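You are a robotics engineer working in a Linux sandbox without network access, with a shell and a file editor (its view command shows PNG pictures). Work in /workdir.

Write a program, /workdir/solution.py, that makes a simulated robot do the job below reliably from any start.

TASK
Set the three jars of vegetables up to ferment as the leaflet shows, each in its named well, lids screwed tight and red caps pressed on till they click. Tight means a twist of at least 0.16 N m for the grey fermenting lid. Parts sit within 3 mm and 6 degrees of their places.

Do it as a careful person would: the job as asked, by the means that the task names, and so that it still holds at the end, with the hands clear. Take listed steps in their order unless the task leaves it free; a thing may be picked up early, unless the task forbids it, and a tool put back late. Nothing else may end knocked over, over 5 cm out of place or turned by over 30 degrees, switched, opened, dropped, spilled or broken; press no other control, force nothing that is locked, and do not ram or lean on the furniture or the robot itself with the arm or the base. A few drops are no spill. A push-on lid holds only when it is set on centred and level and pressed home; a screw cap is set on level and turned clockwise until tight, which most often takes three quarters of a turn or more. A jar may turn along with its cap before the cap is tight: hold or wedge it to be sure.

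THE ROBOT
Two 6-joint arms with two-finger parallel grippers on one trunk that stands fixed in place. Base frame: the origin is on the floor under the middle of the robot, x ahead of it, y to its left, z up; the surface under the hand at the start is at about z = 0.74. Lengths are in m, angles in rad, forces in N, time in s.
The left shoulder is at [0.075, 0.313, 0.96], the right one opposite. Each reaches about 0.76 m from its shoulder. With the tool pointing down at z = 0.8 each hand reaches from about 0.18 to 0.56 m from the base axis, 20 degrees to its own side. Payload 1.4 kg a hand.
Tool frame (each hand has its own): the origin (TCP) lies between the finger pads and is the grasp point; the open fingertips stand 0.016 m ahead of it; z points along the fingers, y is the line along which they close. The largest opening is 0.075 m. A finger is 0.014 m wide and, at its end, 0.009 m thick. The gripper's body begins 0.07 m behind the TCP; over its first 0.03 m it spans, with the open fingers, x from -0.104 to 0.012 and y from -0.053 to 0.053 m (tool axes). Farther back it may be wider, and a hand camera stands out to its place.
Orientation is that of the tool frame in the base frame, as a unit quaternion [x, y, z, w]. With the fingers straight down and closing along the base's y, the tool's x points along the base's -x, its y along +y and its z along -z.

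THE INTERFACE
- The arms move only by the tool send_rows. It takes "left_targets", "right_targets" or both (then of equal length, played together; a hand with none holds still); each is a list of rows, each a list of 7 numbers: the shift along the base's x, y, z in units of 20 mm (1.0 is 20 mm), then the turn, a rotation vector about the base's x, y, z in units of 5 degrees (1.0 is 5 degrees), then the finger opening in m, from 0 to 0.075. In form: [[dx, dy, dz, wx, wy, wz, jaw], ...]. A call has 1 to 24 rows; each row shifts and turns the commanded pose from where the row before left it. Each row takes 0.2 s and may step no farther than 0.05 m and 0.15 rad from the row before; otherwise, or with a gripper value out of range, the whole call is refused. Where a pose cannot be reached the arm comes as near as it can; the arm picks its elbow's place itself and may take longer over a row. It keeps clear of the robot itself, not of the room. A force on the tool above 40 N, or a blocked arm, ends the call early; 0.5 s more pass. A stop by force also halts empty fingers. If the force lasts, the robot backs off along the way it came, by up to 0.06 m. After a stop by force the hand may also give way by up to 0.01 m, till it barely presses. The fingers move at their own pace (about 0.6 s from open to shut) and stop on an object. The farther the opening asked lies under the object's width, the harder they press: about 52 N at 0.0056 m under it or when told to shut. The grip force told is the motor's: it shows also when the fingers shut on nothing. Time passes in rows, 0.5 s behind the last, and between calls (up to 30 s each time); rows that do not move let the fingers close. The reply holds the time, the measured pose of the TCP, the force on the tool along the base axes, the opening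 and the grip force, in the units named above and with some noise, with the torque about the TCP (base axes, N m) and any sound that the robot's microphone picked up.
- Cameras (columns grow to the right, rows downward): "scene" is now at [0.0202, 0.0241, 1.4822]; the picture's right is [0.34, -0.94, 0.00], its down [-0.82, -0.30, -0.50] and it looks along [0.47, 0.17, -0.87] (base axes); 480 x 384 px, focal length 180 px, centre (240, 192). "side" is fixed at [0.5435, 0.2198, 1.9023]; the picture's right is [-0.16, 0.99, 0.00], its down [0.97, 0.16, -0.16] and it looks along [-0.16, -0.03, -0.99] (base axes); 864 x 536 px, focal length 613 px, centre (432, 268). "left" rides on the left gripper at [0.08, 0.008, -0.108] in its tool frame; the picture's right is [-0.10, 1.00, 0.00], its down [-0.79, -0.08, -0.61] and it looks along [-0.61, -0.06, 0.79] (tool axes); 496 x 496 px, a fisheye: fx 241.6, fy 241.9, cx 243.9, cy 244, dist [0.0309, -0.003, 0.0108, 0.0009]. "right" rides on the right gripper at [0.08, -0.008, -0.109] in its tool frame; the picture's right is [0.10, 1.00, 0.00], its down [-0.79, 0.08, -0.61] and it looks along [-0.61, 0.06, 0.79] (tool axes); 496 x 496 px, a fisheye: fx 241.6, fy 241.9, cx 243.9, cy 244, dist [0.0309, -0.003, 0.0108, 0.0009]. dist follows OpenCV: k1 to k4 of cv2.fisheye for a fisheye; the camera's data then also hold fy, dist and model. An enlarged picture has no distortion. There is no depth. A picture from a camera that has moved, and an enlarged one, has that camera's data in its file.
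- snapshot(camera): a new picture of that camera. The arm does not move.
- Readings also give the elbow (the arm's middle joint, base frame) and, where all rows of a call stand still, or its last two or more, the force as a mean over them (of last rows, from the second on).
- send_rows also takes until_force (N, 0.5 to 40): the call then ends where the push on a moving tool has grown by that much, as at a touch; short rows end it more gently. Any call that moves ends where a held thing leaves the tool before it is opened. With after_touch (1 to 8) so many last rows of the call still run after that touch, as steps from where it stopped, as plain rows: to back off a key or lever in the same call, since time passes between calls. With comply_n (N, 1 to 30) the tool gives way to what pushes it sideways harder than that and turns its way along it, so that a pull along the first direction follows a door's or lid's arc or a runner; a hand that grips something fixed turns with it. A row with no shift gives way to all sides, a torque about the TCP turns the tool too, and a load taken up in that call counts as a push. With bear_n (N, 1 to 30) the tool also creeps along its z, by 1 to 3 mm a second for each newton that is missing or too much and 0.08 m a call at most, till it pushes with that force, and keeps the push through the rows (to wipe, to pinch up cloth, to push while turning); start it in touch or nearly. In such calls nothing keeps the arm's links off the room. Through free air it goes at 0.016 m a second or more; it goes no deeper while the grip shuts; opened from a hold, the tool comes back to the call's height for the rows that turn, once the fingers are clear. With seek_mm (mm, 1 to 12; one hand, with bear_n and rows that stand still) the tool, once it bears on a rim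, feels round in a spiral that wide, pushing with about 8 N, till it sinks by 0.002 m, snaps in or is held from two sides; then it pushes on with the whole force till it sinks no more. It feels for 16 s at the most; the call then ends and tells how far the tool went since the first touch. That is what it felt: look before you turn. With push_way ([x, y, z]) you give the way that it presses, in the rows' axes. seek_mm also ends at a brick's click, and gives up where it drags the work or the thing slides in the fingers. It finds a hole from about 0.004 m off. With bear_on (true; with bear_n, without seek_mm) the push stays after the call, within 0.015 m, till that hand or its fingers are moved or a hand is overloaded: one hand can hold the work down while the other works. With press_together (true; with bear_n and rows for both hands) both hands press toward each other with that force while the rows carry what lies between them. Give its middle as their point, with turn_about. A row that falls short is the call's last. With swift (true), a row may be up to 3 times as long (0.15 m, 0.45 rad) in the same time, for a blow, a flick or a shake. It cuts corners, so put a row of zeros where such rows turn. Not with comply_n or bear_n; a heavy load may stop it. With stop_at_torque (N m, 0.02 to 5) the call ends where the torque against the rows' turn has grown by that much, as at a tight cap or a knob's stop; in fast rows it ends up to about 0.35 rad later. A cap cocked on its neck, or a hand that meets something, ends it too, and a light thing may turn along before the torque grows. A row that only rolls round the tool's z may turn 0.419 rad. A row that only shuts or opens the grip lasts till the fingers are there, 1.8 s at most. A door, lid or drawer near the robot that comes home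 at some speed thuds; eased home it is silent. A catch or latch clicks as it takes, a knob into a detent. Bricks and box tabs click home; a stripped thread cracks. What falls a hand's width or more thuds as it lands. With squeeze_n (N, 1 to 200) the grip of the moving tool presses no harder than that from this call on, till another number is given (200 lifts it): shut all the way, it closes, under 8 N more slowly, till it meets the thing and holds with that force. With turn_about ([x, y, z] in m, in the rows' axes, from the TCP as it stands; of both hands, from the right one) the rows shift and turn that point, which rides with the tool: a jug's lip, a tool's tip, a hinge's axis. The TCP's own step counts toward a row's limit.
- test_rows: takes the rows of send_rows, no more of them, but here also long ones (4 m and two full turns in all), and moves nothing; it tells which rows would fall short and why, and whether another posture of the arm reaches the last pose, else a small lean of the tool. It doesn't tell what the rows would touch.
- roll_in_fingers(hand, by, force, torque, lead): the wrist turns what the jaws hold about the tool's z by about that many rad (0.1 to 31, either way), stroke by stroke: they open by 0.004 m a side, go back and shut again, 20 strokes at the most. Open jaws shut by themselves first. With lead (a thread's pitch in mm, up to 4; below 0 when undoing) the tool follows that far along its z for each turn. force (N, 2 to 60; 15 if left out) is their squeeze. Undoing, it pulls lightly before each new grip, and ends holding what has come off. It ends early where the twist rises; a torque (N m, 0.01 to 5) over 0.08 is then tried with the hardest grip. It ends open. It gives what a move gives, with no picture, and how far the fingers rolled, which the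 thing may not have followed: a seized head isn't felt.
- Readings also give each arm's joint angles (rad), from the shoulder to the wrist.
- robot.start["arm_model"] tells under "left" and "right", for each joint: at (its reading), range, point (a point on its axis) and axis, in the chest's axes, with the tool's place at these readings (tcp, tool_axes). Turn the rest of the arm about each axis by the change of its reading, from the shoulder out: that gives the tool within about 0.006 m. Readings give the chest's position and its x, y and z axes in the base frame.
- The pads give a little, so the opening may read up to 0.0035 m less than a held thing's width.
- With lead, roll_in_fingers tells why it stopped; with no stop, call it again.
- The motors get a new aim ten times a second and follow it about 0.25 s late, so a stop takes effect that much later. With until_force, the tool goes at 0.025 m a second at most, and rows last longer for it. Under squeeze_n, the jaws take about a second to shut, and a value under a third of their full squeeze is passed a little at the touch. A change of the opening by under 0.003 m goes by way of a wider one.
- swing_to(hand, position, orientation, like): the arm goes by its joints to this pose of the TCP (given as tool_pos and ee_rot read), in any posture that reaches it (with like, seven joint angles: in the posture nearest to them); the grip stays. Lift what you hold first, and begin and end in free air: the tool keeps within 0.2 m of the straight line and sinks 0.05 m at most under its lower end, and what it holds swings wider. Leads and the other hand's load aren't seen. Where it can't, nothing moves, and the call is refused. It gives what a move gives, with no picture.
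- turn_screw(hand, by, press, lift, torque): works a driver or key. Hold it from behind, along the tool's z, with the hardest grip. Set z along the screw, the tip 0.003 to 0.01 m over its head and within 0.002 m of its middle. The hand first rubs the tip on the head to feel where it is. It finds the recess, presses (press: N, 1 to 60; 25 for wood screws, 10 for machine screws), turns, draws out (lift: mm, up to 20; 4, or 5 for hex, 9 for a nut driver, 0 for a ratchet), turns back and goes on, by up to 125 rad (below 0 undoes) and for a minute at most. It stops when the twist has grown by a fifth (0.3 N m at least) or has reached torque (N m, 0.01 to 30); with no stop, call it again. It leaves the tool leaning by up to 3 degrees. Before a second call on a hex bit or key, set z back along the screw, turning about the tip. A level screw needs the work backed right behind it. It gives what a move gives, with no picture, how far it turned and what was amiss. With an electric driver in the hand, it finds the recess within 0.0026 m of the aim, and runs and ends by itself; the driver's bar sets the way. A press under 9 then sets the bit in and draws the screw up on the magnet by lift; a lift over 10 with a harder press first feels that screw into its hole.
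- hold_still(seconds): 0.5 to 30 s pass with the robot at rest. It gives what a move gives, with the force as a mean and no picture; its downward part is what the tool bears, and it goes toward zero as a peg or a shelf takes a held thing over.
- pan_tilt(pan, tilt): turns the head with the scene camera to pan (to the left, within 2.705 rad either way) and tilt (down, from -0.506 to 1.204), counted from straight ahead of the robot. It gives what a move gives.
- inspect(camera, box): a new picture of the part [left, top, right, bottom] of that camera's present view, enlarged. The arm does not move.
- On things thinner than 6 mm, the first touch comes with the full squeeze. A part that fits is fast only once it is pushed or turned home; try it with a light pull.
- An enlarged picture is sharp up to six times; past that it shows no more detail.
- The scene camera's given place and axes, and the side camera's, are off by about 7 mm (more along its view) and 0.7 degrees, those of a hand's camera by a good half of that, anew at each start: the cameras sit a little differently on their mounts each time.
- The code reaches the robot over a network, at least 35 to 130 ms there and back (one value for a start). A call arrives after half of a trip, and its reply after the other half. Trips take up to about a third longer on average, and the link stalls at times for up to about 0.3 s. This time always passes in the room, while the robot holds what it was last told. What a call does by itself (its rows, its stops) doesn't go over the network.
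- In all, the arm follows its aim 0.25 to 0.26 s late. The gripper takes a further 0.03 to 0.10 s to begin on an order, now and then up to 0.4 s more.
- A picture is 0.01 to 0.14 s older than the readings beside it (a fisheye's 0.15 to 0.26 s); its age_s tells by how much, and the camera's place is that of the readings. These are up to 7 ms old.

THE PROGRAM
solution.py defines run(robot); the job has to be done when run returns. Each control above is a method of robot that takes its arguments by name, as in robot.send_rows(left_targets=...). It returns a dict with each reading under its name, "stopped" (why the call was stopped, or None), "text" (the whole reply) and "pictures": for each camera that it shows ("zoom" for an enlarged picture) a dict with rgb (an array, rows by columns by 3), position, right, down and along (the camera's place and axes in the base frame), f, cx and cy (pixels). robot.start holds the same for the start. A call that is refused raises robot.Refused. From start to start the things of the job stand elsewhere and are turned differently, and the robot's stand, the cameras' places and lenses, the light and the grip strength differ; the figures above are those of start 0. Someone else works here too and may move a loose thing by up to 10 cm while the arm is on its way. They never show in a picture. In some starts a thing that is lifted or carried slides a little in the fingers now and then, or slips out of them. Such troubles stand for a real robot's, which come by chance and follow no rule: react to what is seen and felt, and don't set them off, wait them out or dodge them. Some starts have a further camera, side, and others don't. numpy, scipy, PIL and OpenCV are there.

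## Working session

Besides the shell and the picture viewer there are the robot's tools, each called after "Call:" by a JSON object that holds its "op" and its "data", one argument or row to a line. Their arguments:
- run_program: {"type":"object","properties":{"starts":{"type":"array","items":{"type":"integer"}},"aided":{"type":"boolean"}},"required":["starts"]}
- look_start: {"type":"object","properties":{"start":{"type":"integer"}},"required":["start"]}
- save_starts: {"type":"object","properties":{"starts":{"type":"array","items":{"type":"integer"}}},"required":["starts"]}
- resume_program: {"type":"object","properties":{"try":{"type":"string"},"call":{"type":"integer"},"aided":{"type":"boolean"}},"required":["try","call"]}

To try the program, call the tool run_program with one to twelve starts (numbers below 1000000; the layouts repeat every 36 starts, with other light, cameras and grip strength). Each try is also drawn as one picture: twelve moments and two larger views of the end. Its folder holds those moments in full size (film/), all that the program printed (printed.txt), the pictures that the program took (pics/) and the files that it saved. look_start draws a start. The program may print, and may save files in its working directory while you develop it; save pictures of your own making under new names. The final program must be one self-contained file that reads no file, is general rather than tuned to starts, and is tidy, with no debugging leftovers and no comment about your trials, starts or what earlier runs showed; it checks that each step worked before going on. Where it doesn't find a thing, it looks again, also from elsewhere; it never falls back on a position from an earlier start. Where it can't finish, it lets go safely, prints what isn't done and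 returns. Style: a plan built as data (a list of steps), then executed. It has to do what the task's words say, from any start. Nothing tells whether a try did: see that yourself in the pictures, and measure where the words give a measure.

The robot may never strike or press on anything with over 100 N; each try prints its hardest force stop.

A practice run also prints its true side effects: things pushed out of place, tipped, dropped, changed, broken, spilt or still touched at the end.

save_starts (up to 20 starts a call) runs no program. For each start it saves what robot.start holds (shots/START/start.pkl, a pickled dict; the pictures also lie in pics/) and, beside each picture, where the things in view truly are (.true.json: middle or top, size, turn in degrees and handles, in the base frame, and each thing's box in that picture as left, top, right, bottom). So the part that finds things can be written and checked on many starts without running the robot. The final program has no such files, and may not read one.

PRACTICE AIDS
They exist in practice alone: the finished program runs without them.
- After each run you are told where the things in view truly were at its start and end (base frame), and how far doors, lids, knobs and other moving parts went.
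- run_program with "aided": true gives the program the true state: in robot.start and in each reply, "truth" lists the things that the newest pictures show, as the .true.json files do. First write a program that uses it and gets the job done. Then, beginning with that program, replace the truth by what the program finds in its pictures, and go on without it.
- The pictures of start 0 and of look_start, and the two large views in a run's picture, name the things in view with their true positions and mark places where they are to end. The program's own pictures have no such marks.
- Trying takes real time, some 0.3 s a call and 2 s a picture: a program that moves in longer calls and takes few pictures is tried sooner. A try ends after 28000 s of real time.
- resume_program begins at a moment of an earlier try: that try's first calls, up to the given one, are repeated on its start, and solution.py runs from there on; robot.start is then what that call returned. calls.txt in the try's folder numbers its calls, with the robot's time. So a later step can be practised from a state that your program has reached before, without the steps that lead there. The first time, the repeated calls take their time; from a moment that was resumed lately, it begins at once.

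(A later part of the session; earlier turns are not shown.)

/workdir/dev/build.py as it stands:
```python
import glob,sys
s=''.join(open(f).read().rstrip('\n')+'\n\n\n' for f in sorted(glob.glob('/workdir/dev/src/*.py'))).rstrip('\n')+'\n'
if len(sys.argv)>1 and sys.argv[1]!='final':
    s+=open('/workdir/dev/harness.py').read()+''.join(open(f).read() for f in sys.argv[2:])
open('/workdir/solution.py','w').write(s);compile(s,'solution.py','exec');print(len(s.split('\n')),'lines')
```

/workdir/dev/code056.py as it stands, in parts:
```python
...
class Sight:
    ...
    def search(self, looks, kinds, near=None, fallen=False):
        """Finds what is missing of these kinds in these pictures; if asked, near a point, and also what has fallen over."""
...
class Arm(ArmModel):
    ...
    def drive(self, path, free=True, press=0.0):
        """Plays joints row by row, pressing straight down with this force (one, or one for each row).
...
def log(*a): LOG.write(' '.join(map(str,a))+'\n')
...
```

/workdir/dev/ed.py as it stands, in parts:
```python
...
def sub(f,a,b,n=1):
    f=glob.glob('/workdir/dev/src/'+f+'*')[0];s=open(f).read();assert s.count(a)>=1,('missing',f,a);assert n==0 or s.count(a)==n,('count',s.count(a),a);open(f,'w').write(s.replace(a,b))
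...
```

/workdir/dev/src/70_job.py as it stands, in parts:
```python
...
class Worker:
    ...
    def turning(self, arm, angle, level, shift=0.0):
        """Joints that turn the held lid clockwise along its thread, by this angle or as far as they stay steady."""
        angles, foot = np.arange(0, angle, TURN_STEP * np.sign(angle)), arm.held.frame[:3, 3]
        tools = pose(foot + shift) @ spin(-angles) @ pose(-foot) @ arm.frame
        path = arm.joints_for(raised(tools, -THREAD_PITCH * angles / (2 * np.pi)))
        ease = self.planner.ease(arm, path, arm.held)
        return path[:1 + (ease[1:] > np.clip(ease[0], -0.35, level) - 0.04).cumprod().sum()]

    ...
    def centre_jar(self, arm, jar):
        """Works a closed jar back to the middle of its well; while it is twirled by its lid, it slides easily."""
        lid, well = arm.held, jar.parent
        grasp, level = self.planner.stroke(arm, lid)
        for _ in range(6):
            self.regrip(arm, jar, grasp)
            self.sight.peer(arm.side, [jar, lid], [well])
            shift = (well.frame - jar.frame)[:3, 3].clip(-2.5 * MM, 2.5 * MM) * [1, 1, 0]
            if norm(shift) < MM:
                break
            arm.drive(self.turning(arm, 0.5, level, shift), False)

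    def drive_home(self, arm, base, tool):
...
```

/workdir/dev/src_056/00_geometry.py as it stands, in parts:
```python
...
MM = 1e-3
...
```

```bash
cd /workdir/dev && python - <<'E'
import re,glob,numpy as np
out=[]
for f in sorted(glob.glob('/workdir/runs/056*/log.txt')):
    last=None;first=None;zs=[]
    for l in open(f):
        m=re.search(r'Tz (\S+) .* p(\d+) .*true (-?\d+) (-?\d+) (\d+) (-?\d+) (\d+) jar (-?\d+) (-?\d+) (\d+) (-?\d+) (\d+)',l)
        if m:
            last=(int(m[6])-int(m[11]))%360
            if first is not None: zs.append((int(m[10]),int(m[12])))
        if l.startswith('STEP'): first=None;last=None;zs=[]
        if l.startswith('CENTRE') and 'held' in l and first is None and last is not None: first=last
        if l.startswith('CENTRE') and 'left' in l and first is not None: out.append(((last-first+180)%360-180,max(z for z,t in zs) if zs else 0,max(t for z,t in zs) if zs else 0))
print(out)
E
python tw.py 056 | tail -15 | cut -c1-200
cat > /tmp/e.py <<'E'
from ed import *
sub('70','''            shift = (well.frame - jar.frame)[:3, 3].clip(-2.5 * MM, 2.5 * MM) * [1, 1, 0]
            if norm(shift) < MM:
                break
            arm.drive(self.turning(arm, 0.5, level, shift), False)
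''','''            miss = (well.frame - jar.frame)[:3, 3].clip(-2 * MM, 2 * MM) * [1, 1, 0]
            if norm(miss) < 1.1 * MM:
                break
            arm.drive(self.turning(arm, 0.5, level, 1.5 * miss), False)
''')
sub('70','''        """Works a closed jar back to the middle of its well; while it is twirled by its lid, it slides easily."""
''','''        """Works a closed jar back to the middle of its well.

        While it is twirled by its lid it slides easily, and follows most of the way that the soft wrist is led.
        """
''')
E
PYTHONPATH=.:$PYTHONPATH python /tmp/e.py; sed -n 1,30p src/00_geometry.py
```

```text
[(0, 803, 0), (0, 803, 0), (1, 803, 0), (0, 803, 1), (0, 803, 1), (0, 803, 0), (-1, 803, 1), (0, 803, 1), (0, 803, 1), (0, 803, 0), (1, 803, 0), (0, 803, 0), (0, 803, 1), (0, 803, 0), (0, 803, 1), (0, 803, 0), (1, 803, 0), (0, 803, 1), (0, 803, 1), (0, 803, 0), (-1, 803, 0), (0, 803, 1), (0, 803, 1), (0, 803, 0)]
56_start716 0.07: 5 29 32 44 | 0.09: 8 15 38 31 | 0.07: 9 35 37
56_start717 0.06: 7 32 37 | 0.07: 4 31 40 | 0.08: 6 29 38 39
56_start718 0.07: 9 30 38 | 0.06: 5 31 38 | 0.05: 5 30 43
56_start719 0.07: 10 23 45 41 | 0.07: 9 31 47 | 0.04: 8 16 38 38
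56_start720 0.07: 6 31 38 | 0.07: 3 32 34 | 0.07: 11 32 38
56_start721 0.07: 4 33 40 | 0.07: 5 26 37 38 | 0.06: 5 33 40
56_start722 0.06: 3 15 34 31 | 0.06: 13 37 31 | 0.06: 12 31 44
56_start723 0.06: 9 34 55 | 0.08: 8 33 40 | 0.07: 5 29 38 46
56_start724 0.04: 18 37 43 | 0.05: 11 33 42 | 0.04: 6 29 40 34
56_start725 0.06: 6 26 31 32 | 0.06: 8 29 33 35 | 0.06: 4 31 36
56_start726 0.07: 13 36 53 | 0.06: 11 30 37 40 | 0.06: 10 38 38
56_start727 0.08: 7 30 58 | 0.06: 6 32 36 | 0.06: 6 33 37
"""Sets three jars of vegetables up to ferment: jars, weights, lids, airlocks, floats, caps.

Things are found by fitting their outlines to the pictures. One Kalman filter holds their poses
together with the errors of the arms and of the cameras' mounts, so that each look serves both.
The job itself is the list of steps from make_plan(), which run() carries out.
"""
import contextlib
import copy
import itertools
from dataclasses import dataclass, replace

import cv2
import numpy as np
from numpy.linalg import norm
from scipy.spatial.transform import Rotation

MM = 1e-3
DEG = np.pi / 180
TABLE_Z, TABLE_SIZE = 0.74, np.array([0.55, 1.17])
UP = np.array([0.0, 0.0, 1.0])


class Trouble(Exception):
    """A step did not go as it should; the text says what was seen or felt."""


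class Moved(Trouble):
    """Something is not where it was, but its new place is known."""
```

```bash
cd /workdir/dev && python build.py final && cp ../solution.py code057.py && rm -rf src_057 && cp -r src src_057 && grep -n "open(\|import os\|truth\|pickle" ../solution.py; python -m pyflakes ../solution.py 2>&1 | head -3; awk 'length>140' ../solution.py | wc -l
```

```text
2578 lines
python3.13: No module named pyflakes
2
```

Call:
{"op": "run_program", "data": {
  "starts": [692,693,694,695,696,697,698,699,700,701,702,703]
}}

```text
start 692: the program ran to its end; ended at 1195 s after 699 calls; force stops 0; side effects: none; picture: runs/057_start692/film.png
truly, at the start (base frame, m): fermenting jar stand middle [0.313, 0.157, 0.754], turned 88.0 degrees; kraut jar middle [0.388, 0.633, 0.792], turned -68.0 degrees; stoneware weight middle [0.284, 0.37, 0.755], turned 26.0 degrees; clear airlock middle [0.641, -0.174, 0.774], turned 20.0 degrees; yellow airlock float middle [0.341, -0.04, 0.755], turned -59.0 degrees; beet jar middle [0.563, 0.501, 0.792], turned -60.0 degrees; stoneware weight middle [0.494, 0.332, 0.755], turned 83.0 degrees; clear airlock middle [0.483, 0.138, 0.774], turned 165.0 degrees; yellow airlock float middle [0.385, -0.258, 0.755], turned -166.0 degrees; carrot jar middle [0.362, 0.426, 0.792], turned -90.0 degrees; stoneware weight middle [0.472, 0.496, 0.755], turned 44.0 degrees; clear airlock middle [0.566, -0.293, 0.774], turned -158.0 degrees; yellow airlock float middle [0.311, -0.366, 0.755], turned -9.0 degrees; grey fermenting lid middle [0.447, 0.233, 0.754], turned -142.0 degrees; red airlock cap middle [0.481, 0.015, 0.746], turned 79.0 degrees; grey fermenting lid middle [0.342, -0.147, 0.754], turned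 67.0 degrees
truly, at the end (base frame, m): fermenting jar stand middle [0.313, 0.157, 0.754], turned 88.0 degrees; kraut jar middle [0.31, 0.058, 0.802], turned 165.0 degrees; stoneware weight middle [0.318, 0.256, 0.837], turned 172.0 degrees; clear airlock middle [0.318, 0.256, 0.889], turned 111.0 degrees; yellow airlock float middle [0.311, 0.057, 0.895], turned -58.0 degrees; beet jar middle [0.313, 0.157, 0.802], turned -166.0 degrees; stoneware weight middle [0.314, 0.158, 0.837], turned -8.0 degrees; clear airlock middle [0.31, 0.058, 0.889], turned 144.0 degrees; yellow airlock float middle [0.312, 0.156, 0.895], turned -112.0 degrees; carrot jar middle [0.317, 0.256, 0.802], turned 81.0 degrees; stoneware weight middle [0.311, 0.057, 0.837], turned -56.0 degrees; clear airlock middle [0.313, 0.157, 0.889], turned -98.0 degrees; yellow airlock float middle [0.319, 0.257, 0.895], turned 80.0 degrees; grey fermenting lid middle [0.313, 0.157, 0.856], turned 172.0 degrees; red airlock cap middle [0.31, 0.058, 0.92], turned 77.0 degrees; grey fermenting lid middle [0.31, 0.058, 0.856], turned 69.0 degrees
weight for the carrot: the weight sits 1.5 mm aside, 0.4 mm high and leans 0 degrees
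All three jars are set up.

start 693: the program ran to its end; ended at 1337 s after 775 calls; force stops 0; side effects: none; picture: runs/057_start693/film.png
truly, at the start (base frame, m): fermenting jar stand middle [0.482, 0.117, 0.754], turned -89.0 degrees; kraut jar middle [0.748, 0.387, 0.792], turned 84.0 degrees; stoneware weight middle [0.388, 0.282, 0.755], turned 90.0 degrees; clear airlock middle [0.607, 0.147, 0.774], turned -28.0 degrees; yellow airlock float middle [0.576, 0.096, 0.755], turned 84.0 degrees; beet jar middle [0.536, 0.366, 0.792], turned -84.0 degrees; stoneware weight middle [0.579, 0.275, 0.755], turned -59.0 degrees; clear airlock middle [0.797, -0.182, 0.774], turned -80.0 degrees; yellow airlock float middle [0.527, -0.22, 0.755], turned 117.0 degrees; carrot jar middle [0.632, 0.375, 0.792], turned 86.0 degrees; stoneware weight middle [0.419, 0.592, 0.755], turned -129.0 degrees; clear airlock middle [0.578, -0.399, 0.774], turned 151.0 degrees; yellow airlock float middle [0.392, -0.327, 0.755], turned 135.0 degrees; grey fermenting lid middle [0.518, 0.586, 0.754], turned 103.0 degrees; red airlock cap middle [0.733, -0.185, 0.746], turned 105.0 degrees; grey fermenting lid middle [0.476, -0.14, 0.754], turned -14.0 degrees
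truly, at the end (base frame, m): fermenting jar stand middle [0.482, 0.117, 0.754], turned -89.0 degrees; kraut jar middle [0.481, 0.216, 0.802], turned 1.0 degrees; stoneware weight middle [0.482, 0.016, 0.837], turned 24.0 degrees; clear airlock middle [0.481, 0.116, 0.889], turned -43.0 degrees; yellow airlock float middle [0.48, 0.217, 0.895], turned 155.0 degrees; beet jar middle [0.481, 0.116, 0.802], turned 118.0 degrees; stoneware weight middle [0.482, 0.216, 0.837], turned -117.0 degrees; clear airlock middle [0.481, 0.216, 0.889], turned -7.0 degrees; yellow airlock float middle [0.482, 0.116, 0.895], turned 171.0 degrees; carrot jar middle [0.482, 0.016, 0.802], turned 8.0 degrees; stoneware weight middle [0.481, 0.115, 0.837], turned 40.0 degrees; clear airlock middle [0.482, 0.016, 0.889], turned -161.0 degrees; yellow airlock float middle [0.483, 0.016, 0.895], turned 178.0 degrees; grey fermenting lid middle [0.481, 0.216, 0.856], turned 8.0 degrees; red airlock cap middle [0.481, 0.216, 0.92], turned 164.0 degrees; grey fermenting lid middle [0.481, 0.116, 0.856], turned -117.0 degrees
weight for the kraut: the weight sits 1.4 mm aside, 0.5 mm high and leans 0 degrees
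lid for the beet: one airlock is not where it was
All three jars are set up.

start 694: the program ran to its end; ended at 1244 s after 715 calls; force stops 0; side effects: none; picture: runs/057_start694/film.png
truly, at the start (base frame, m): fermenting jar stand middle [0.315, 0.06, 0.754], turned -93.0 degrees; kraut jar middle [0.479, 0.512, 0.792], turned -91.0 degrees; stoneware weight middle [0.428, 0.154, 0.755], turned -101.0 degrees; clear airlock middle [0.687, -0.229, 0.774], turned 174.0 degrees; yellow airlock float middle [0.272, -0.236, 0.755], turned 50.0 degrees; beet jar middle [0.352, 0.339, 0.792], turned -38.0 degrees; stoneware weight middle [0.308, 0.258, 0.755], turned 7.0 degrees; clear airlock middle [0.321, -0.297, 0.774], turned 79.0 degrees; yellow airlock float middle [0.463, -0.084, 0.755], turned -90.0 degrees; carrot jar middle [0.516, 0.354, 0.792], turned -90.0 degrees; stoneware weight middle [0.369, 0.466, 0.755], turned -56.0 degrees; clear airlock middle [0.317, -0.415, 0.774], turned -125.0 degrees; yellow airlock float middle [0.474, -0.377, 0.755], turned 82.0 degrees; grey fermenting lid middle [0.484, 0.253, 0.754], turned 165.0 degrees; red airlock cap middle [0.387, -0.301, 0.746], turned 32.0 degrees; grey fermenting lid middle [0.434, -0.002, 0.754], turned -6.0 degrees
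truly, at the end (base frame, m): fermenting jar stand middle [0.315, 0.06, 0.754], turned -93.0 degrees; kraut jar middle [0.323, 0.16, 0.802], turned 36.0 degrees; stoneware weight middle [0.315, 0.061, 0.837], turned 72.0 degrees; clear airlock middle [0.309, -0.04, 0.889], turned -110.0 degrees; yellow airlock float middle [0.311, -0.039, 0.895], turned 42.0 degrees; beet jar middle [0.316, 0.061, 0.802], turned 66.0 degrees; stoneware weight middle [0.308, -0.04, 0.837], turned -175.0 degrees; clear airlock middle [0.316, 0.061, 0.889], turned 134.0 degrees; yellow airlock float middle [0.322, 0.161, 0.895], turned -74.0 degrees; carrot jar middle [0.309, -0.04, 0.802], turned 102.0 degrees; clear airlock middle [0.323, 0.161, 0.889], turned -25.0 degrees; yellow airlock float middle [0.318, 0.062, 0.895], turned -175.0 degrees; grey fermenting lid middle [0.323, 0.16, 0.856], turned -34.0 degrees; red airlock cap middle [0.316, 0.061, 0.92], turned 87.0 degrees; grey fermenting lid middle [0.316, 0.061, 0.856], turned -172.0 degrees; red airlock cap middle [0.309, -0.04, 0.92], turned -67.0 degrees
jar for the beet: the jar is not where it was
weight for the carrot: the weight sits 1.4 mm aside, -0.0 mm high and leans 1 degrees
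All three jars are set up.

start 695: the program ran to its end; ended at 1084 s after 624 calls; force stops 0; side effects: none; picture: runs/057_start695/film.png
truly, at the start (base frame, m): fermenting jar stand middle [0.389, 0.22, 0.754], turned -95.0 degrees; kraut jar middle [0.502, 0.629, 0.792], turned 100.0 degrees; stoneware weight middle [0.411, 0.437, 0.755], turned 7.0 degrees; clear airlock middle [0.618, -0.135, 0.774], turned -177.0 degrees; yellow airlock float middle [0.42, 0.027, 0.755], turned -150.0 degrees; beet jar middle [0.496, 0.163, 0.792], turned 177.0 degrees; stoneware weight middle [0.33, 0.432, 0.755], turned -167.0 degrees; clear airlock middle [0.326, 0.013, 0.774], turned -8.0 degrees; yellow airlock float middle [0.278, 0.011, 0.755], turned -98.0 degrees; carrot jar middle [0.654, 0.505, 0.792], turned 178.0 degrees; stoneware weight middle [0.383, 0.72, 0.755], turned -136.0 degrees; clear airlock middle [0.289, 0.079, 0.774], turned 98.0 degrees; yellow airlock float middle [0.591, -0.064, 0.755], turned 103.0 degrees; grey fermenting lid middle [0.529, 0.303, 0.754], turned 165.0 degrees; red airlock cap middle [0.407, -0.096, 0.746], turned 56.0 degrees; grey fermenting lid middle [0.526, 0.398, 0.754], turned -57.0 degrees
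truly, at the end (base frame, m): fermenting jar stand middle [0.389, 0.22, 0.754], turned -95.0 degrees; kraut jar middle [0.398, 0.318, 0.802], turned 14.0 degrees; stoneware weight middle [0.398, 0.319, 0.837], turned -63.0 degrees; clear airlock middle [0.38, 0.12, 0.889], turned -140.0 degrees; yellow airlock float middle [0.389, 0.219, 0.895], turned -126.0 degrees; beet jar middle [0.388, 0.22, 0.802], turned 106.0 degrees; stoneware weight middle [0.388, 0.22, 0.837], turned 77.0 degrees; clear airlock middle [0.398, 0.318, 0.889], turned 43.0 degrees; yellow airlock float middle [0.398, 0.319, 0.895], turned -41.0 degrees; carrot jar middle [0.38, 0.12, 0.802], turned 42.0 degrees; stoneware weight middle [0.381, 0.121, 0.837], turned 37.0 degrees; clear airlock middle [0.388, 0.22, 0.889], turned 136.0 degrees; yellow airlock float middle [0.379, 0.119, 0.895], turned 132.0 degrees; grey fermenting lid middle [0.388, 0.22, 0.856], turned 31.0 degrees; red airlock cap middle [0.398, 0.318, 0.92], turned 109.0 degrees; grey fermenting lid middle [0.398, 0.318, 0.856], turned -110.0 degrees
All three jars are set up.

start 696: the program ran to its end; ended at 1198 s after 714 calls; force stops 0; side effects: none; picture: runs/057_start696/film.png
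truly, at the start (base frame, m): fermenting jar stand middle [0.397, 0.183, 0.754], turned -69.0 degrees; kraut jar middle [0.678, 0.562, 0.792], turned 103.0 degrees; stoneware weight middle [0.433, 0.447, 0.755], turned -96.0 degrees; clear airlock middle [0.569, -0.011, 0.774], turned 93.0 degrees; yellow airlock float middle [0.347, -0.284, 0.755], turned -101.0 degrees; beet jar middle [0.505, 0.44, 0.792], turned -99.0 degrees; stoneware weight middle [0.487, 0.622, 0.755], turned -82.0 degrees; clear airlock middle [0.378, -0.128, 0.774], turned -175.0 degrees; yellow airlock float middle [0.558, 0.098, 0.755], turned -65.0 degrees; carrot jar middle [0.593, 0.394, 0.792], turned 1.0 degrees; stoneware weight middle [0.417, 0.382, 0.755], turned -176.0 degrees; clear airlock middle [0.44, -0.113, 0.774], turned 75.0 degrees; yellow airlock float middle [0.426, -0.236, 0.755], turned 113.0 degrees; grey fermenting lid middle [0.415, 0.541, 0.754], turned -113.0 degrees; red airlock cap middle [0.579, 0.197, 0.746], turned -160.0 degrees; grey fermenting lid middle [0.783, 0.373, 0.754], turned 28.0 degrees
truly, at the end (base frame, m): fermenting jar stand middle [0.397, 0.183, 0.754], turned -69.0 degrees; kraut jar middle [0.361, 0.276, 0.802], turned -87.0 degrees; stoneware weight middle [0.398, 0.183, 0.837], turned 145.0 degrees; clear airlock middle [0.433, 0.089, 0.889], turned 72.0 degrees; yellow airlock float middle [0.399, 0.183, 0.895], turned -35.0 degrees; beet jar middle [0.398, 0.183, 0.802], turned 147.0 degrees; stoneware weight middle [0.361, 0.276, 0.837], turned 112.0 degrees; clear airlock middle [0.36, 0.277, 0.889], turned -141.0 degrees; yellow airlock float middle [0.362, 0.277, 0.895], turned -41.0 degrees; carrot jar middle [0.433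, 0.089, 0.802], turned -142.0 degrees; stoneware weight middle [0.433, 0.09, 0.837], turned 37.0 degrees; clear airlock middle [0.398, 0.183, 0.889], turned 104.0 degrees; yellow airlock float middle [0.432, 0.089, 0.895], turned 148.0 degrees; grey fermenting lid middle [0.361, 0.276, 0.856], turned 81.0 degrees; red airlock cap middle [0.36, 0.277, 0.92], turned -152.0 degrees; grey fermenting lid middle [0.433, 0.089, 0.856], turned -103.0 degrees
All three jars are set up.

start 697: the program ran to its end; ended at 1164 s after 697 calls; force stops 0; side effects: none; picture: runs/057_start697/film.png
truly, at the start (base frame, m): fermenting jar stand middle [0.416, 0.222, 0.754], turned -90.0 degrees; kraut jar middle [0.509, 0.611, 0.792], turned -106.0 degrees; stoneware weight middle [0.432, 0.528, 0.755], turned -162.0 degrees; clear airlock middle [0.559, 0.079, 0.774], turned 102.0 degrees; yellow airlock float middle [0.493, -0.016, 0.755], turned -70.0 degrees; beet jar middle [0.548, 0.278, 0.792], turned 99.0 degrees; stoneware weight middle [0.325, 0.171, 0.755], turned -169.0 degrees; clear airlock middle [0.52, -0.142, 0.774], turned 53.0 degrees; yellow airlock float middle [0.337, -0.233, 0.755], turned -144.0 degrees; carrot jar middle [0.591, 0.37, 0.792], turned 94.0 degrees; stoneware weight middle [0.421, 0.687, 0.755], turned 41.0 degrees; clear airlock middle [0.513, -0.26, 0.774], turned 66.0 degrees; yellow airlock float middle [0.581, 0.032, 0.755], turned -93.0 degrees; grey fermenting lid middle [0.723, 0.507, 0.754], turned 178.0 degrees; red airlock cap middle [0.418, -0.015, 0.746], turned 176.0 degrees; grey fermenting lid middle [0.536, 0.477, 0.754], turned 29.0 degrees
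truly, at the end (base frame, m): fermenting jar stand middle [0.416, 0.223, 0.754], turned -90.0 degrees; kraut jar middle [0.417, 0.323, 0.802], turned 120.0 degrees; clear airlock middle [0.417, 0.323, 0.889], turned 129.0 degrees; yellow airlock float middle [0.418, 0.322, 0.895], turned -32.0 degrees; beet jar middle [0.416, 0.223, 0.802], turned 13.0 degrees; stoneware weight middle [0.415, 0.124, 0.837], turned 138.0 degrees; clear airlock middle [0.416, 0.122, 0.889], turned 84.0 degrees; yellow airlock float middle [0.416, 0.123, 0.895], turned -108.0 degrees; carrot jar middle [0.416, 0.123, 0.802], turned -67.0 degrees; stoneware weight middle [0.417, 0.323, 0.837], turned -104.0 degrees; clear airlock middle [0.416, 0.223, 0.889], turned 139.0 degrees; yellow airlock float middle [0.415, 0.223, 0.895], turned -49.0 degrees; grey fermenting lid middle [0.416, 0.223, 0.856], turned 66.0 degrees; red airlock cap middle [0.417, 0.323, 0.92], turned -140.0 degrees; grey fermenting lid middle [0.417, 0.323, 0.856], turned -90.0 degrees; red airlock cap middle [0.416, 0.122, 0.92], turned -172.0 degrees
weight for the kraut: the weight sits 1.5 mm aside, 0.2 mm high and leans 1 degrees
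weight for the kraut: the weight sits 1.8 mm aside, -0.2 mm high and leans 1 degrees
All three jars are set up.

start 698: the program ran to its end; ended at 1203 s after 715 calls; force stops 0; side effects: none; picture: runs/057_start698/film.png
truly, at the start (base frame, m): fermenting jar stand middle [0.377, 0.15, 0.754], turned -92.0 degrees; kraut jar middle [0.371, 0.48, 0.792], turned 46.0 degrees; stoneware weight middle [0.379, 0.367, 0.755], turned -134.0 degrees; clear airlock middle [0.689, -0.208, 0.774], turned -112.0 degrees; yellow airlock float middle [0.361, -0.05, 0.755], turned -74.0 degrees; beet jar middle [0.469, 0.418, 0.792], turned 39.0 degrees; stoneware weight middle [0.378, 0.62, 0.755], turned -151.0 degrees; clear airlock middle [0.468, -0.197, 0.774], turned 11.0 degrees; yellow airlock float middle [0.406, -0.068, 0.755], turned 130.0 degrees; carrot jar middle [0.571, 0.462, 0.792], turned -86.0 degrees; stoneware weight middle [0.496, 0.513, 0.755], turned 20.0 degrees; clear airlock middle [0.499, -0.303, 0.774], turned -49.0 degrees; yellow airlock float middle [0.326, -0.262, 0.755], turned 150.0 degrees; grey fermenting lid middle [0.682, 0.471, 0.754], turned 14.0 degrees; red airlock cap middle [0.303, -0.055, 0.746], turned 40.0 degrees; grey fermenting lid middle [0.517, 0.235, 0.754], turned 172.0 degrees
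truly, at the end (base frame, m): fermenting jar stand middle [0.377, 0.15, 0.754], turned -92.0 degrees; kraut jar middle [0.38, 0.251, 0.802], turned -117.0 degrees; stoneware weight middle [0.373, 0.051, 0.837], turned 127.0 degrees; clear airlock middle [0.374, 0.05, 0.889], turned -88.0 degrees; yellow airlock float middle [0.379, 0.149, 0.895], turned -50.0 degrees; beet jar middle [0.378, 0.149, 0.802], turned -154.0 degrees; stoneware weight middle [0.379, 0.15, 0.837], turned -11.0 degrees; clear airlock middle [0.378, 0.149, 0.889], turned 52.0 degrees; yellow airlock float middle [0.381, 0.252, 0.895], turned 161.0 degrees; carrot jar middle [0.374, 0.05, 0.802], turned 169.0 degrees; stoneware weight middle [0.38, 0.251, 0.837], turned -140.0 degrees; clear airlock middle [0.38, 0.251, 0.889], turned 14.0 degrees; yellow airlock float middle [0.373, 0.052, 0.895], turned 176.0 degrees; grey fermenting lid middle [0.374, 0.05, 0.856], turned -89.0 degrees; red airlock cap middle [0.38, 0.251, 0.92], turned 88.0 degrees; grey fermenting lid middle [0.378, 0.149, 0.856], turned 33.0 degrees
All three jars are set up.

start 699: the program ran to its end; ended at 1311 s after 746 calls; force stops 0; side effects: none; picture: runs/057_start699/film.png
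truly, at the start (base frame, m): fermenting jar stand middle [0.424, 0.257, 0.754], turned -92.0 degrees; kraut jar middle [0.416, 0.545, 0.792], turned -159.0 degrees; stoneware weight middle [0.41, 0.467, 0.755], turned -93.0 degrees; clear airlock middle [0.697, -0.043, 0.774], turned -133.0 degrees; yellow airlock float middle [0.585, -0.177, 0.755], turned -121.0 degrees; beet jar middle [0.576, 0.465, 0.792], turned 150.0 degrees; stoneware weight middle [0.492, 0.527, 0.755], turned -2.0 degrees; clear airlock middle [0.713, -0.17, 0.774], turned -147.0 degrees; yellow airlock float middle [0.639, -0.129, 0.755], turned 24.0 degrees; carrot jar middle [0.762, 0.562, 0.792], turned -21.0 degrees; stoneware weight middle [0.452, 0.669, 0.755], turned -156.0 degrees; clear airlock middle [0.353, -0.007, 0.774], turned -138.0 degrees; yellow airlock float middle [0.398, 0.056, 0.755], turned -171.0 degrees; grey fermenting lid middle [0.557, 0.353, 0.754], turned -20.0 degrees; red airlock cap middle [0.33, 0.242, 0.746], turned 73.0 degrees; grey fermenting lid middle [0.53, 0.182, 0.754], turned -153.0 degrees
truly, at the end (base frame, m): fermenting jar stand middle [0.423, 0.257, 0.754], turned -92.0 degrees; kraut jar middle [0.426, 0.358, 0.802], turned 73.0 degrees; stoneware weight middle [0.426, 0.359, 0.837], turned 149.0 degrees; clear airlock middle [0.42, 0.156, 0.889], turned -113.0 degrees; yellow airlock float middle [0.425, 0.257, 0.895], turned -93.0 degrees; beet jar middle [0.424, 0.258, 0.802], turned 100.0 degrees; stoneware weight middle [0.424, 0.258, 0.837], turned -62.0 degrees; clear airlock middle [0.424, 0.258, 0.889], turned -101.0 degrees; yellow airlock float middle [0.422, 0.156, 0.895], turned 56.0 degrees; carrot jar middle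 [0.42, 0.156, 0.802], turned 127.0 degrees; stoneware weight middle [0.42, 0.156, 0.837], turned -36.0 degrees; clear airlock middle [0.426, 0.358, 0.889], turned -83.0 degrees; yellow airlock float middle [0.426, 0.358, 0.895], turned -126.0 degrees; grey fermenting lid middle [0.424, 0.258, 0.856], turned -104.0 degrees; red airlock cap middle [0.424, 0.258, 0.92], turned -176.0 degrees; grey fermenting lid middle [0.42, 0.156, 0.856], turned -37.0 degrees
cap for the carrot: the cap is not where it was
All three jars are set up.

start 700: the program ran to its end; ended at 1232 s after 731 calls; force stops 0; side effects: none; picture: runs/057_start700/film.png
truly, at the start (base frame, m): fermenting jar stand middle [0.434, 0.221, 0.754], turned -90.0 degrees; kraut jar middle [0.486, 0.688, 0.792], turned -55.0 degrees; stoneware weight middle [0.564, 0.362, 0.755], turned -96.0 degrees; clear airlock middle [0.721, -0.09, 0.774], turned 22.0 degrees; yellow airlock float middle [0.391, -0.012, 0.755], turned -3.0 degrees; beet jar middle [0.428, 0.487, 0.792], turned -107.0 degrees; stoneware weight middle [0.483, 0.595, 0.755], turned -11.0 degrees; clear airlock middle [0.621, -0.03, 0.774], turned 168.0 degrees; yellow airlock float middle [0.445, 0.025, 0.755], turned -129.0 degrees; carrot jar middle [0.62, 0.616, 0.792], turned -93.0 degrees; stoneware weight middle [0.378, 0.61, 0.755], turned 110.0 degrees; clear airlock middle [0.61, -0.214, 0.774], turned 138.0 degrees; yellow airlock float middle [0.384, -0.119, 0.755], turned 86.0 degrees; grey fermenting lid middle [0.571, 0.441, 0.754], turned 61.0 degrees; red airlock cap middle [0.468, -0.206, 0.746], turned -86.0 degrees; grey fermenting lid middle [0.561, 0.185, 0.754], turned -69.0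 degrees
truly, at the end (base frame, m): fermenting jar stand middle [0.434, 0.221, 0.754], turned -90.0 degrees; kraut jar middle [0.434, 0.319, 0.802], turned -172.0 degrees; stoneware weight middle [0.435, 0.12, 0.837], turned 125.0 degrees; clear airlock middle [0.435, 0.119, 0.889], turned 79.0 degrees; yellow airlock float middle [0.435, 0.32, 0.895], turned 44.0 degrees; beet jar middle [0.434, 0.219, 0.802], turned 115.0 degrees; stoneware weight middle [0.434, 0.319, 0.837], turned -119.0 degrees; clear airlock middle [0.434, 0.219, 0.889], turned -137.0 degrees; yellow airlock float middle [0.435, 0.22, 0.895], turned -106.0 degrees; carrot jar middle [0.434, 0.12, 0.802], turned 120.0 degrees; stoneware weight middle [0.434, 0.22, 0.837], turned -45.0 degrees; clear airlock middle [0.434, 0.319, 0.889], turned -135.0 degrees; yellow airlock float middle [0.435, 0.119, 0.895], turned 111.0 degrees; grey fermenting lid middle [0.434, 0.319, 0.856], turned -28.0 degrees; red airlock cap middle [0.434, 0.219, 0.92], turned -35.0 degrees; grey fermenting lid middle [0.434, 0.219, 0.856], turned -138.0 degrees
All three jars are set up.

start 701: the program ran to its end; ended at 1170 s after 706 calls; force stops 0; side effects: none; picture: runs/057_start701/film.png
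truly, at the start (base frame, m): fermenting jar stand middle [0.396, 0.301, 0.754], turned -83.0 degrees; kraut jar middle [0.421, 0.7, 0.792], turned -35.0 degrees; stoneware weight middle [0.527, 0.694, 0.755], turned 163.0 degrees; clear airlock middle [0.331, 0.024, 0.774], turned -143.0 degrees; yellow airlock float middle [0.56, -0.247, 0.755], turned -117.0 degrees; beet jar middle [0.536, 0.474, 0.792], turned 143.0 degrees; stoneware weight middle [0.579, 0.58, 0.755], turned -169.0 degrees; clear airlock middle [0.483, -0.238, 0.774], turned 77.0 degrees; yellow airlock float middle [0.342, 0.116, 0.755], turned 79.0 degrees; carrot jar middle [0.697, 0.555, 0.792], turned -23.0 degrees; stoneware weight middle [0.383, 0.582, 0.755], turned -55.0 degrees; clear airlock middle [0.511, -0.125, 0.774], turned 22.0 degrees; yellow airlock float middle [0.42, -0.238, 0.755], turned -20.0 degrees; grey fermenting lid middle [0.532, 0.371, 0.754], turned 34.0 degrees; red airlock cap middle [0.489, 0.079, 0.746], turned -144.0 degrees; grey fermenting lid middle [0.532, 0.258, 0.754], turned 9.0 degrees
truly, at the end (base frame, m): fermenting jar stand middle [0.396, 0.301, 0.754], turned -83.0 degrees; kraut jar middle [0.384, 0.4, 0.802], turned -115.0 degrees; stoneware weight middle [0.409, 0.203, 0.837], turned 77.0 degrees; clear airlock middle [0.384, 0.4, 0.889], turned -81.0 degrees; yellow airlock float middle [0.397, 0.3, 0.895], turned -48.0 degrees; beet jar middle [0.395, 0.3, 0.802], turned 49.0 degrees; stoneware weight middle [0.395, 0.3, 0.837], turned 88.0 degrees; clear airlock middle [0.395, 0.3, 0.889], turned 135.0 degrees; yellow airlock float middle [0.384, 0.4, 0.895], turned 128.0 degrees; carrot jar middle [0.409, 0.202, 0.802], turned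 -76.0 degrees; stoneware weight middle [0.384, 0.401, 0.837], turned -130.0 degrees; clear airlock middle [0.409, 0.202, 0.889], turned 59.0 degrees; yellow airlock float middle [0.411, 0.202, 0.895], turned 27.0 degrees; grey fermenting lid middle [0.384, 0.4, 0.856], turned -9.0 degrees; red airlock cap middle [0.395, 0.3, 0.92], turned -117.0 degrees; grey fermenting lid middle [0.409, 0.202, 0.856], turned -34.0 degrees
All three jars are set up.

start 702: the program ran to its end; ended at 1255 s after 749 calls; force stops 0; side effects: none; picture: runs/057_start702/film.png
truly, at the start (base frame, m): fermenting jar stand middle [0.395, 0.208, 0.754], turned 86.0 degrees; kraut jar middle [0.366, 0.558, 0.792], turned 19.0 degrees; stoneware weight middle [0.412, 0.687, 0.755], turned -63.0 degrees; clear airlock middle [0.613, -0.12, 0.774], turned 5.0 degrees; yellow airlock float middle [0.371, -0.171, 0.755], turned 159.0 degrees; beet jar middle [0.528, 0.321, 0.792], turned -136.0 degrees; stoneware weight middle [0.388, 0.432, 0.755], turned -119.0 degrees; clear airlock middle [0.443, -0.093, 0.774], turned 170.0 degrees; yellow airlock float middle [0.292, -0.037, 0.755], turned -117.0 degrees; carrot jar middle [0.532, 0.418, 0.792], turned 27.0 degrees; stoneware weight middle [0.521, 0.595, 0.755], turned -115.0 degrees; clear airlock middle [0.423, 0.008, 0.774], turned -24.0 degrees; yellow airlock float middle [0.434, -0.2, 0.755], turned -108.0 degrees; grey fermenting lid middle [0.301, 0.434, 0.754], turned -82.0 degrees; red airlock cap middle [0.502, -0.279, 0.746], turned 171.0 degrees; grey fermenting lid middle [0.534, 0.218, 0.754], turned -78.0 degrees
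truly, at the end (base frame, m): fermenting jar stand middle [0.395, 0.208, 0.754], turned 86.0 degrees; kraut jar middle [0.388, 0.107, 0.802], turned 154.0 degrees; stoneware weight middle [0.388, 0.108, 0.837], turned 59.0 degrees; clear airlock middle [0.401, 0.306, 0.889], turned 81.0 degrees; yellow airlock float middle [0.394, 0.208, 0.895], turned -154.0 degrees; beet jar middle [0.394, 0.207, 0.802], turned 110.0 degrees; stoneware weight middle [0.394, 0.207, 0.837], turned 101.0 degrees; clear airlock middle [0.394, 0.207, 0.889], turned -160.0 degrees; yellow airlock float middle [0.388, 0.108, 0.895], turned -92.0 degrees; carrot jar middle [0.401, 0.306, 0.802], turned -168.0 degrees; stoneware weight middle [0.402, 0.306, 0.837], turned 30.0 degrees; clear airlock middle [0.387, 0.107, 0.889], turned -15.0 degrees; yellow airlock float middle [0.4, 0.307, 0.895], turned -46.0 degrees; grey fermenting lid middle [0.394, 0.207, 0.856], turned 122.0 degrees; red airlock cap middle [0.394, 0.207, 0.92], turned -107.0 degrees; grey fermenting lid middle [0.401, 0.306, 0.856], turned 73.0 degrees
weight for the carrot: the weight sits 2.7 mm aside, 0.4 mm high and leans 3 degrees
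cap for the carrot: the left arm was stopped: stopped in row 10 (left hand): the held thing left the tool; the commanded pose is now the measured one
All three jars are set up.

start 703: the program ran to its end; ended at 1213 s after 715 calls; force stops 0; side effects: none; picture: runs/057_start703/film.png
truly, at the start (base frame, m): fermenting jar stand middle [0.349, 0.26, 0.754], turned -84.0 degrees; kraut jar middle [0.52, 0.509, 0.792], turned 72.0 degrees; stoneware weight middle [0.375, 0.587, 0.755], turned -23.0 degrees; clear airlock middle [0.33, -0.185, 0.774], turned 84.0 degrees; yellow airlock float middle [0.371, -0.102, 0.755], turned 37.0 degrees; beet jar middle [0.498, 0.646, 0.792], turned -60.0 degrees; stoneware weight middle [0.345, 0.513, 0.755], turned 164.0 degrees; clear airlock middle [0.571, -0.24, 0.774], turned 172.0 degrees; yellow airlock float middle [0.288, -0.115, 0.755], turned -151.0 degrees; carrot jar middle [0.67, 0.568, 0.792], turned -104.0 degrees; stoneware weight middle [0.262, 0.603, 0.755], turned 34.0 degrees; clear airlock middle [0.421, -0.12, 0.774], turned 177.0 degrees; yellow airlock float middle [0.317, -0.232, 0.755], turned -3.0 degrees; grey fermenting lid middle [0.479, 0.349, 0.754], turned 99.0 degrees; red airlock cap middle [0.342, -0.035, 0.746], turned 24.0 degrees; grey fermenting lid middle [0.46, 0.138, 0.754], turned -98.0 degrees
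truly, at the end (base frame, m): fermenting jar stand middle [0.349, 0.26, 0.754], turned -84.0 degrees; kraut jar middle [0.34, 0.358, 0.802], turned 2.0 degrees; clear airlock middle [0.341, 0.357, 0.889], turned 156.0 degrees; yellow airlock float middle [0.341, 0.357, 0.895], turned 100.0 degrees; beet jar middle [0.349, 0.259, 0.802], turned -179.0 degrees; stoneware weight middle [0.341, 0.358, 0.837], turned 82.0 degrees; clear airlock middle [0.361, 0.162, 0.889], turned -137.0 degrees; yellow airlock float middle [0.351, 0.259, 0.895], turned -92.0 degrees; carrot jar middle [0.361, 0.162, 0.802], turned 92.0 degrees; stoneware weight middle [0.361, 0.161, 0.837], turned 136.0 degrees; clear airlock middle [0.349, 0.259, 0.889], turned -142.0 degrees; yellow airlock float middle [0.359, 0.161, 0.895], turned 32.0 degrees; grey fermenting lid middle [0.349, 0.259, 0.856], turned -4.0 degrees; red airlock cap middle [0.341, 0.357, 0.92], turned 86.0 degrees; grey fermenting lid middle [0.361, 0.162, 0.856], turned 39.0 degrees; red airlock cap middle [0.361, 0.162, 0.92], turned -18.0 degrees
lid for the kraut: the lid has slid in the fingers
All three jars are set up.
```

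```bash
cd /workdir/dev && cat > e057.txt <<'E'
692 313 157 88|j 310 58,w 318 256,a 318 256,f 311 57,j 313 157,w 314 158,a 310 58,f 312 156,j 317 256,w 311 57,a 313 157,f 319 257,l 313 157,c 310 58,l 310 58
693 482 117 -89|j 481 216,w 482 16,a 481 116,f 480 217,j 481 116,w 482 216,a 481 216,f 482 116,j 482 16,w 481 115,a 482 16,f 483 16,l 481 216,c 481 216,l 481 116
694 315 60 -93|j 323 160,w 315 61,a 309 -40,f 311 -39,j 316 61,w 308 -40,a 316 61,f 322 161,j 309 -40,a 323 161,f 318 62,l 323 160,c 316 61,l 316 61,c 309 -40
695 389 220 -95|j 398 318,w 398 319,a 380 120,f 389 219,j 388 220,w 388 220,a 398 318,f 398 319,j 380 120,w 381 121,a 388 220,f 379 119,l 388 220,c 398 318,l 398 318
696 397 183 -69|j 361 276,w 398 183,a 433 89,f 399 183,j 398 183,w 361 276,a 360 277,f 362 277,j 433 89,w 433 90,a 398 183,f 432 89,l 361 276,c 360 277,l 433 89
697 416 223 -90|j 417 323,a 417 323,f 418 322,j 416 223,w 415 124,a 416 122,f 416 123,j 416 123,w 417 323,a 416 223,f 415 223,l 416 223,c 417 323,l 417 323,c 416 122
698 377 150 -92|j 380 251,w 373 51,a 374 50,f 379 149,j 378 149,w 379 150,a 378 149,f 381 252,j 374 50,w 380 251,a 380 251,f 373 52,l 374 50,c 380 251,l 378 149
699 423 257 -92|j 426 358,w 426 359,a 420 156,f 425 257,j 424 258,w 424 258,a 424 258,f 422 156,j 420 156,w 420 156,a 426 358,f 426 358,l 424 258,c 424 258,l 420 156
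700 434 221 -90|j 434 319,w 435 120,a 435 119,f 435 320,j 434 219,w 434 319,a 434 219,f 435 220,j 434 120,w 434 220,a 434 319,f 435 119,l 434 319,c 434 219,l 434 219
701 396 301 -83|j 384 400,w 409 203,a 384 400,f 397 300,j 395 300,w 395 300,a 395 300,f 384 400,j 409 202,w 384 401,a 409 202,f 411 202,l 384 400,c 395 300,l 409 202
702 395 208 86|j 388 107,w 388 108,a 401 306,f 394 208,j 394 207,w 394 207,a 394 207,f 388 108,j 401 306,w 402 306,a 387 107,f 400 307,l 394 207,c 394 207,l 401 306
703 349 260 -84|j 340 358,a 341 357,f 341 357,j 349 259,w 341 358,a 361 162,f 351 259,j 361 162,w 361 161,a 349 259,f 359 161,l 349 259,c 341 357,l 361 162,c 361 162
E
python off.py e057.txt; cat ends.py | head -30; python ends.py 057 "{692:(.313,.157),693:(.482,.117),694:(.315,.06),695:(.389,.22),696:(.397,.183),697:(.416,.223),698:(.377,.15),699:(.423,.257),700:(.434,.221),701:(.396,.301),702:(.395,.208),703:(.349,.26)}"
```

```text
692 from base part max 2.2 | from well axis max [2.4 2.5 3.4] 
693 from base part max 2.0 | from well axis max [2.2 2.2 2.8] 
694 from base part max 2.8 | from well axis max [3.6 3.6 3.8] j0:2.8 a0:3.0 f1:3.6 l0:2.8
695 from base part max 1.6 | from well axis max [1.7 1.9 2.5] 
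696 from base part max 1.4 | from well axis max [2. 2. 2.] 
697 from base part max 1.4 | from well axis max [1.5 2.2 3. ] 
698 from base part max 2.2 | from well axis max [2.2 2.2 2.5] 
699 from base part max 2.0 | from well axis max [3.5 2.7 2.1] f2:2.7
700 from base part max 2.0 | from well axis max [2.7 2.2 2.2] 
701 from base part max 2.0 | from well axis max [3.7 2.8 2. ] f2:2.8
702 from base part max 2.0 | from well axis max [2.9 2.1 2.2] 
703 from base part max 2.2 | from well axis max [3.  3.5 4.1] a0:3.5 f0:3.5 w0:2.9 c0:3.5
j vs well mean [ 0.17 -0.42] rms 1.33 | vs jar mean [0. 0.] rms 0.00 corr 0.00
w vs well mean [ 0.25 -0.16] rms 1.49 | vs jar mean [0.15 0.27] rms 0.92 corr -0.15
a vs well mean [ 0.19 -0.44] rms 1.52 | vs jar mean [ 0.03 -0.03] rms 0.53 corr 0.12
f vs well mean [ 0.67 -0.25] rms 1.81 | vs jar mean [0.5  0.17] rms 1.49 corr -0.36
l vs well mean [ 0.33 -0.41] rms 1.38 | vs jar mean [0. 0.] rms 0.00 corr 0.00
c vs well mean [ 0.27 -0.27] rms 1.63 | vs jar mean [ 0.   -0.07] rms 0.58 corr 0.18
import sys,glob,json,numpy as np
from PIL import Image,ImageDraw
run=sys.argv[1]; stands=eval(sys.argv[2]); tiles=[]
for s,p in stands.items():
    d=f'/workdir/runs/{run}_start{s}/pics/'
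    best=None
    for f in sorted(glob.glob(d+'*_zoom.json'),key=lambda f:int(f.split('/')[-1].split('_')[0]))[-8:]:
        c=json.load(open(f)); 
        if np.array(c['position'])[2]<1.3: continue
        im=Image.open(f[:-5]+'.png')
        def pr(q):
            v=np.array(q)-c['position']; z=v@c['along']; return np.array([c['cx']+c['f']*(v@c['right'])/z,c['cy']+c['f']*(v@c['down'])/z]),c['f']/z
        uv,k=pr([p[0],p[1],0.83])
        m=min(uv[0]/k-0.17,(im.width-uv[0])/k-0.17,uv[1]/k-0.11,(im.height-uv[1])/k-0.11)
        if best is None or m>best[0]: best=(m,im,uv,k,f)
    m,im,uv,k,f=best
    t=im.crop((int(uv[0]-0.2*k),int(uv[1]-0.135*k),int(uv[0]+0.2*k),int(uv[1]+0.135*k))).resize((480,324),Image.LANCZOS)
    ImageDraw.Draw(t).text((4,4),f'{s} {f.split("/")[-1]}',fill='yellow'); tiles.append(t)
M=Image.new('RGB',(480*3,324*((len(tiles)+2)//3)))
for i,t in enumerate(tiles): M.paste(t,(480*(i%3),324*(i//3)))
M.save(f'/workdir/dev/ends_{run}.png')
```

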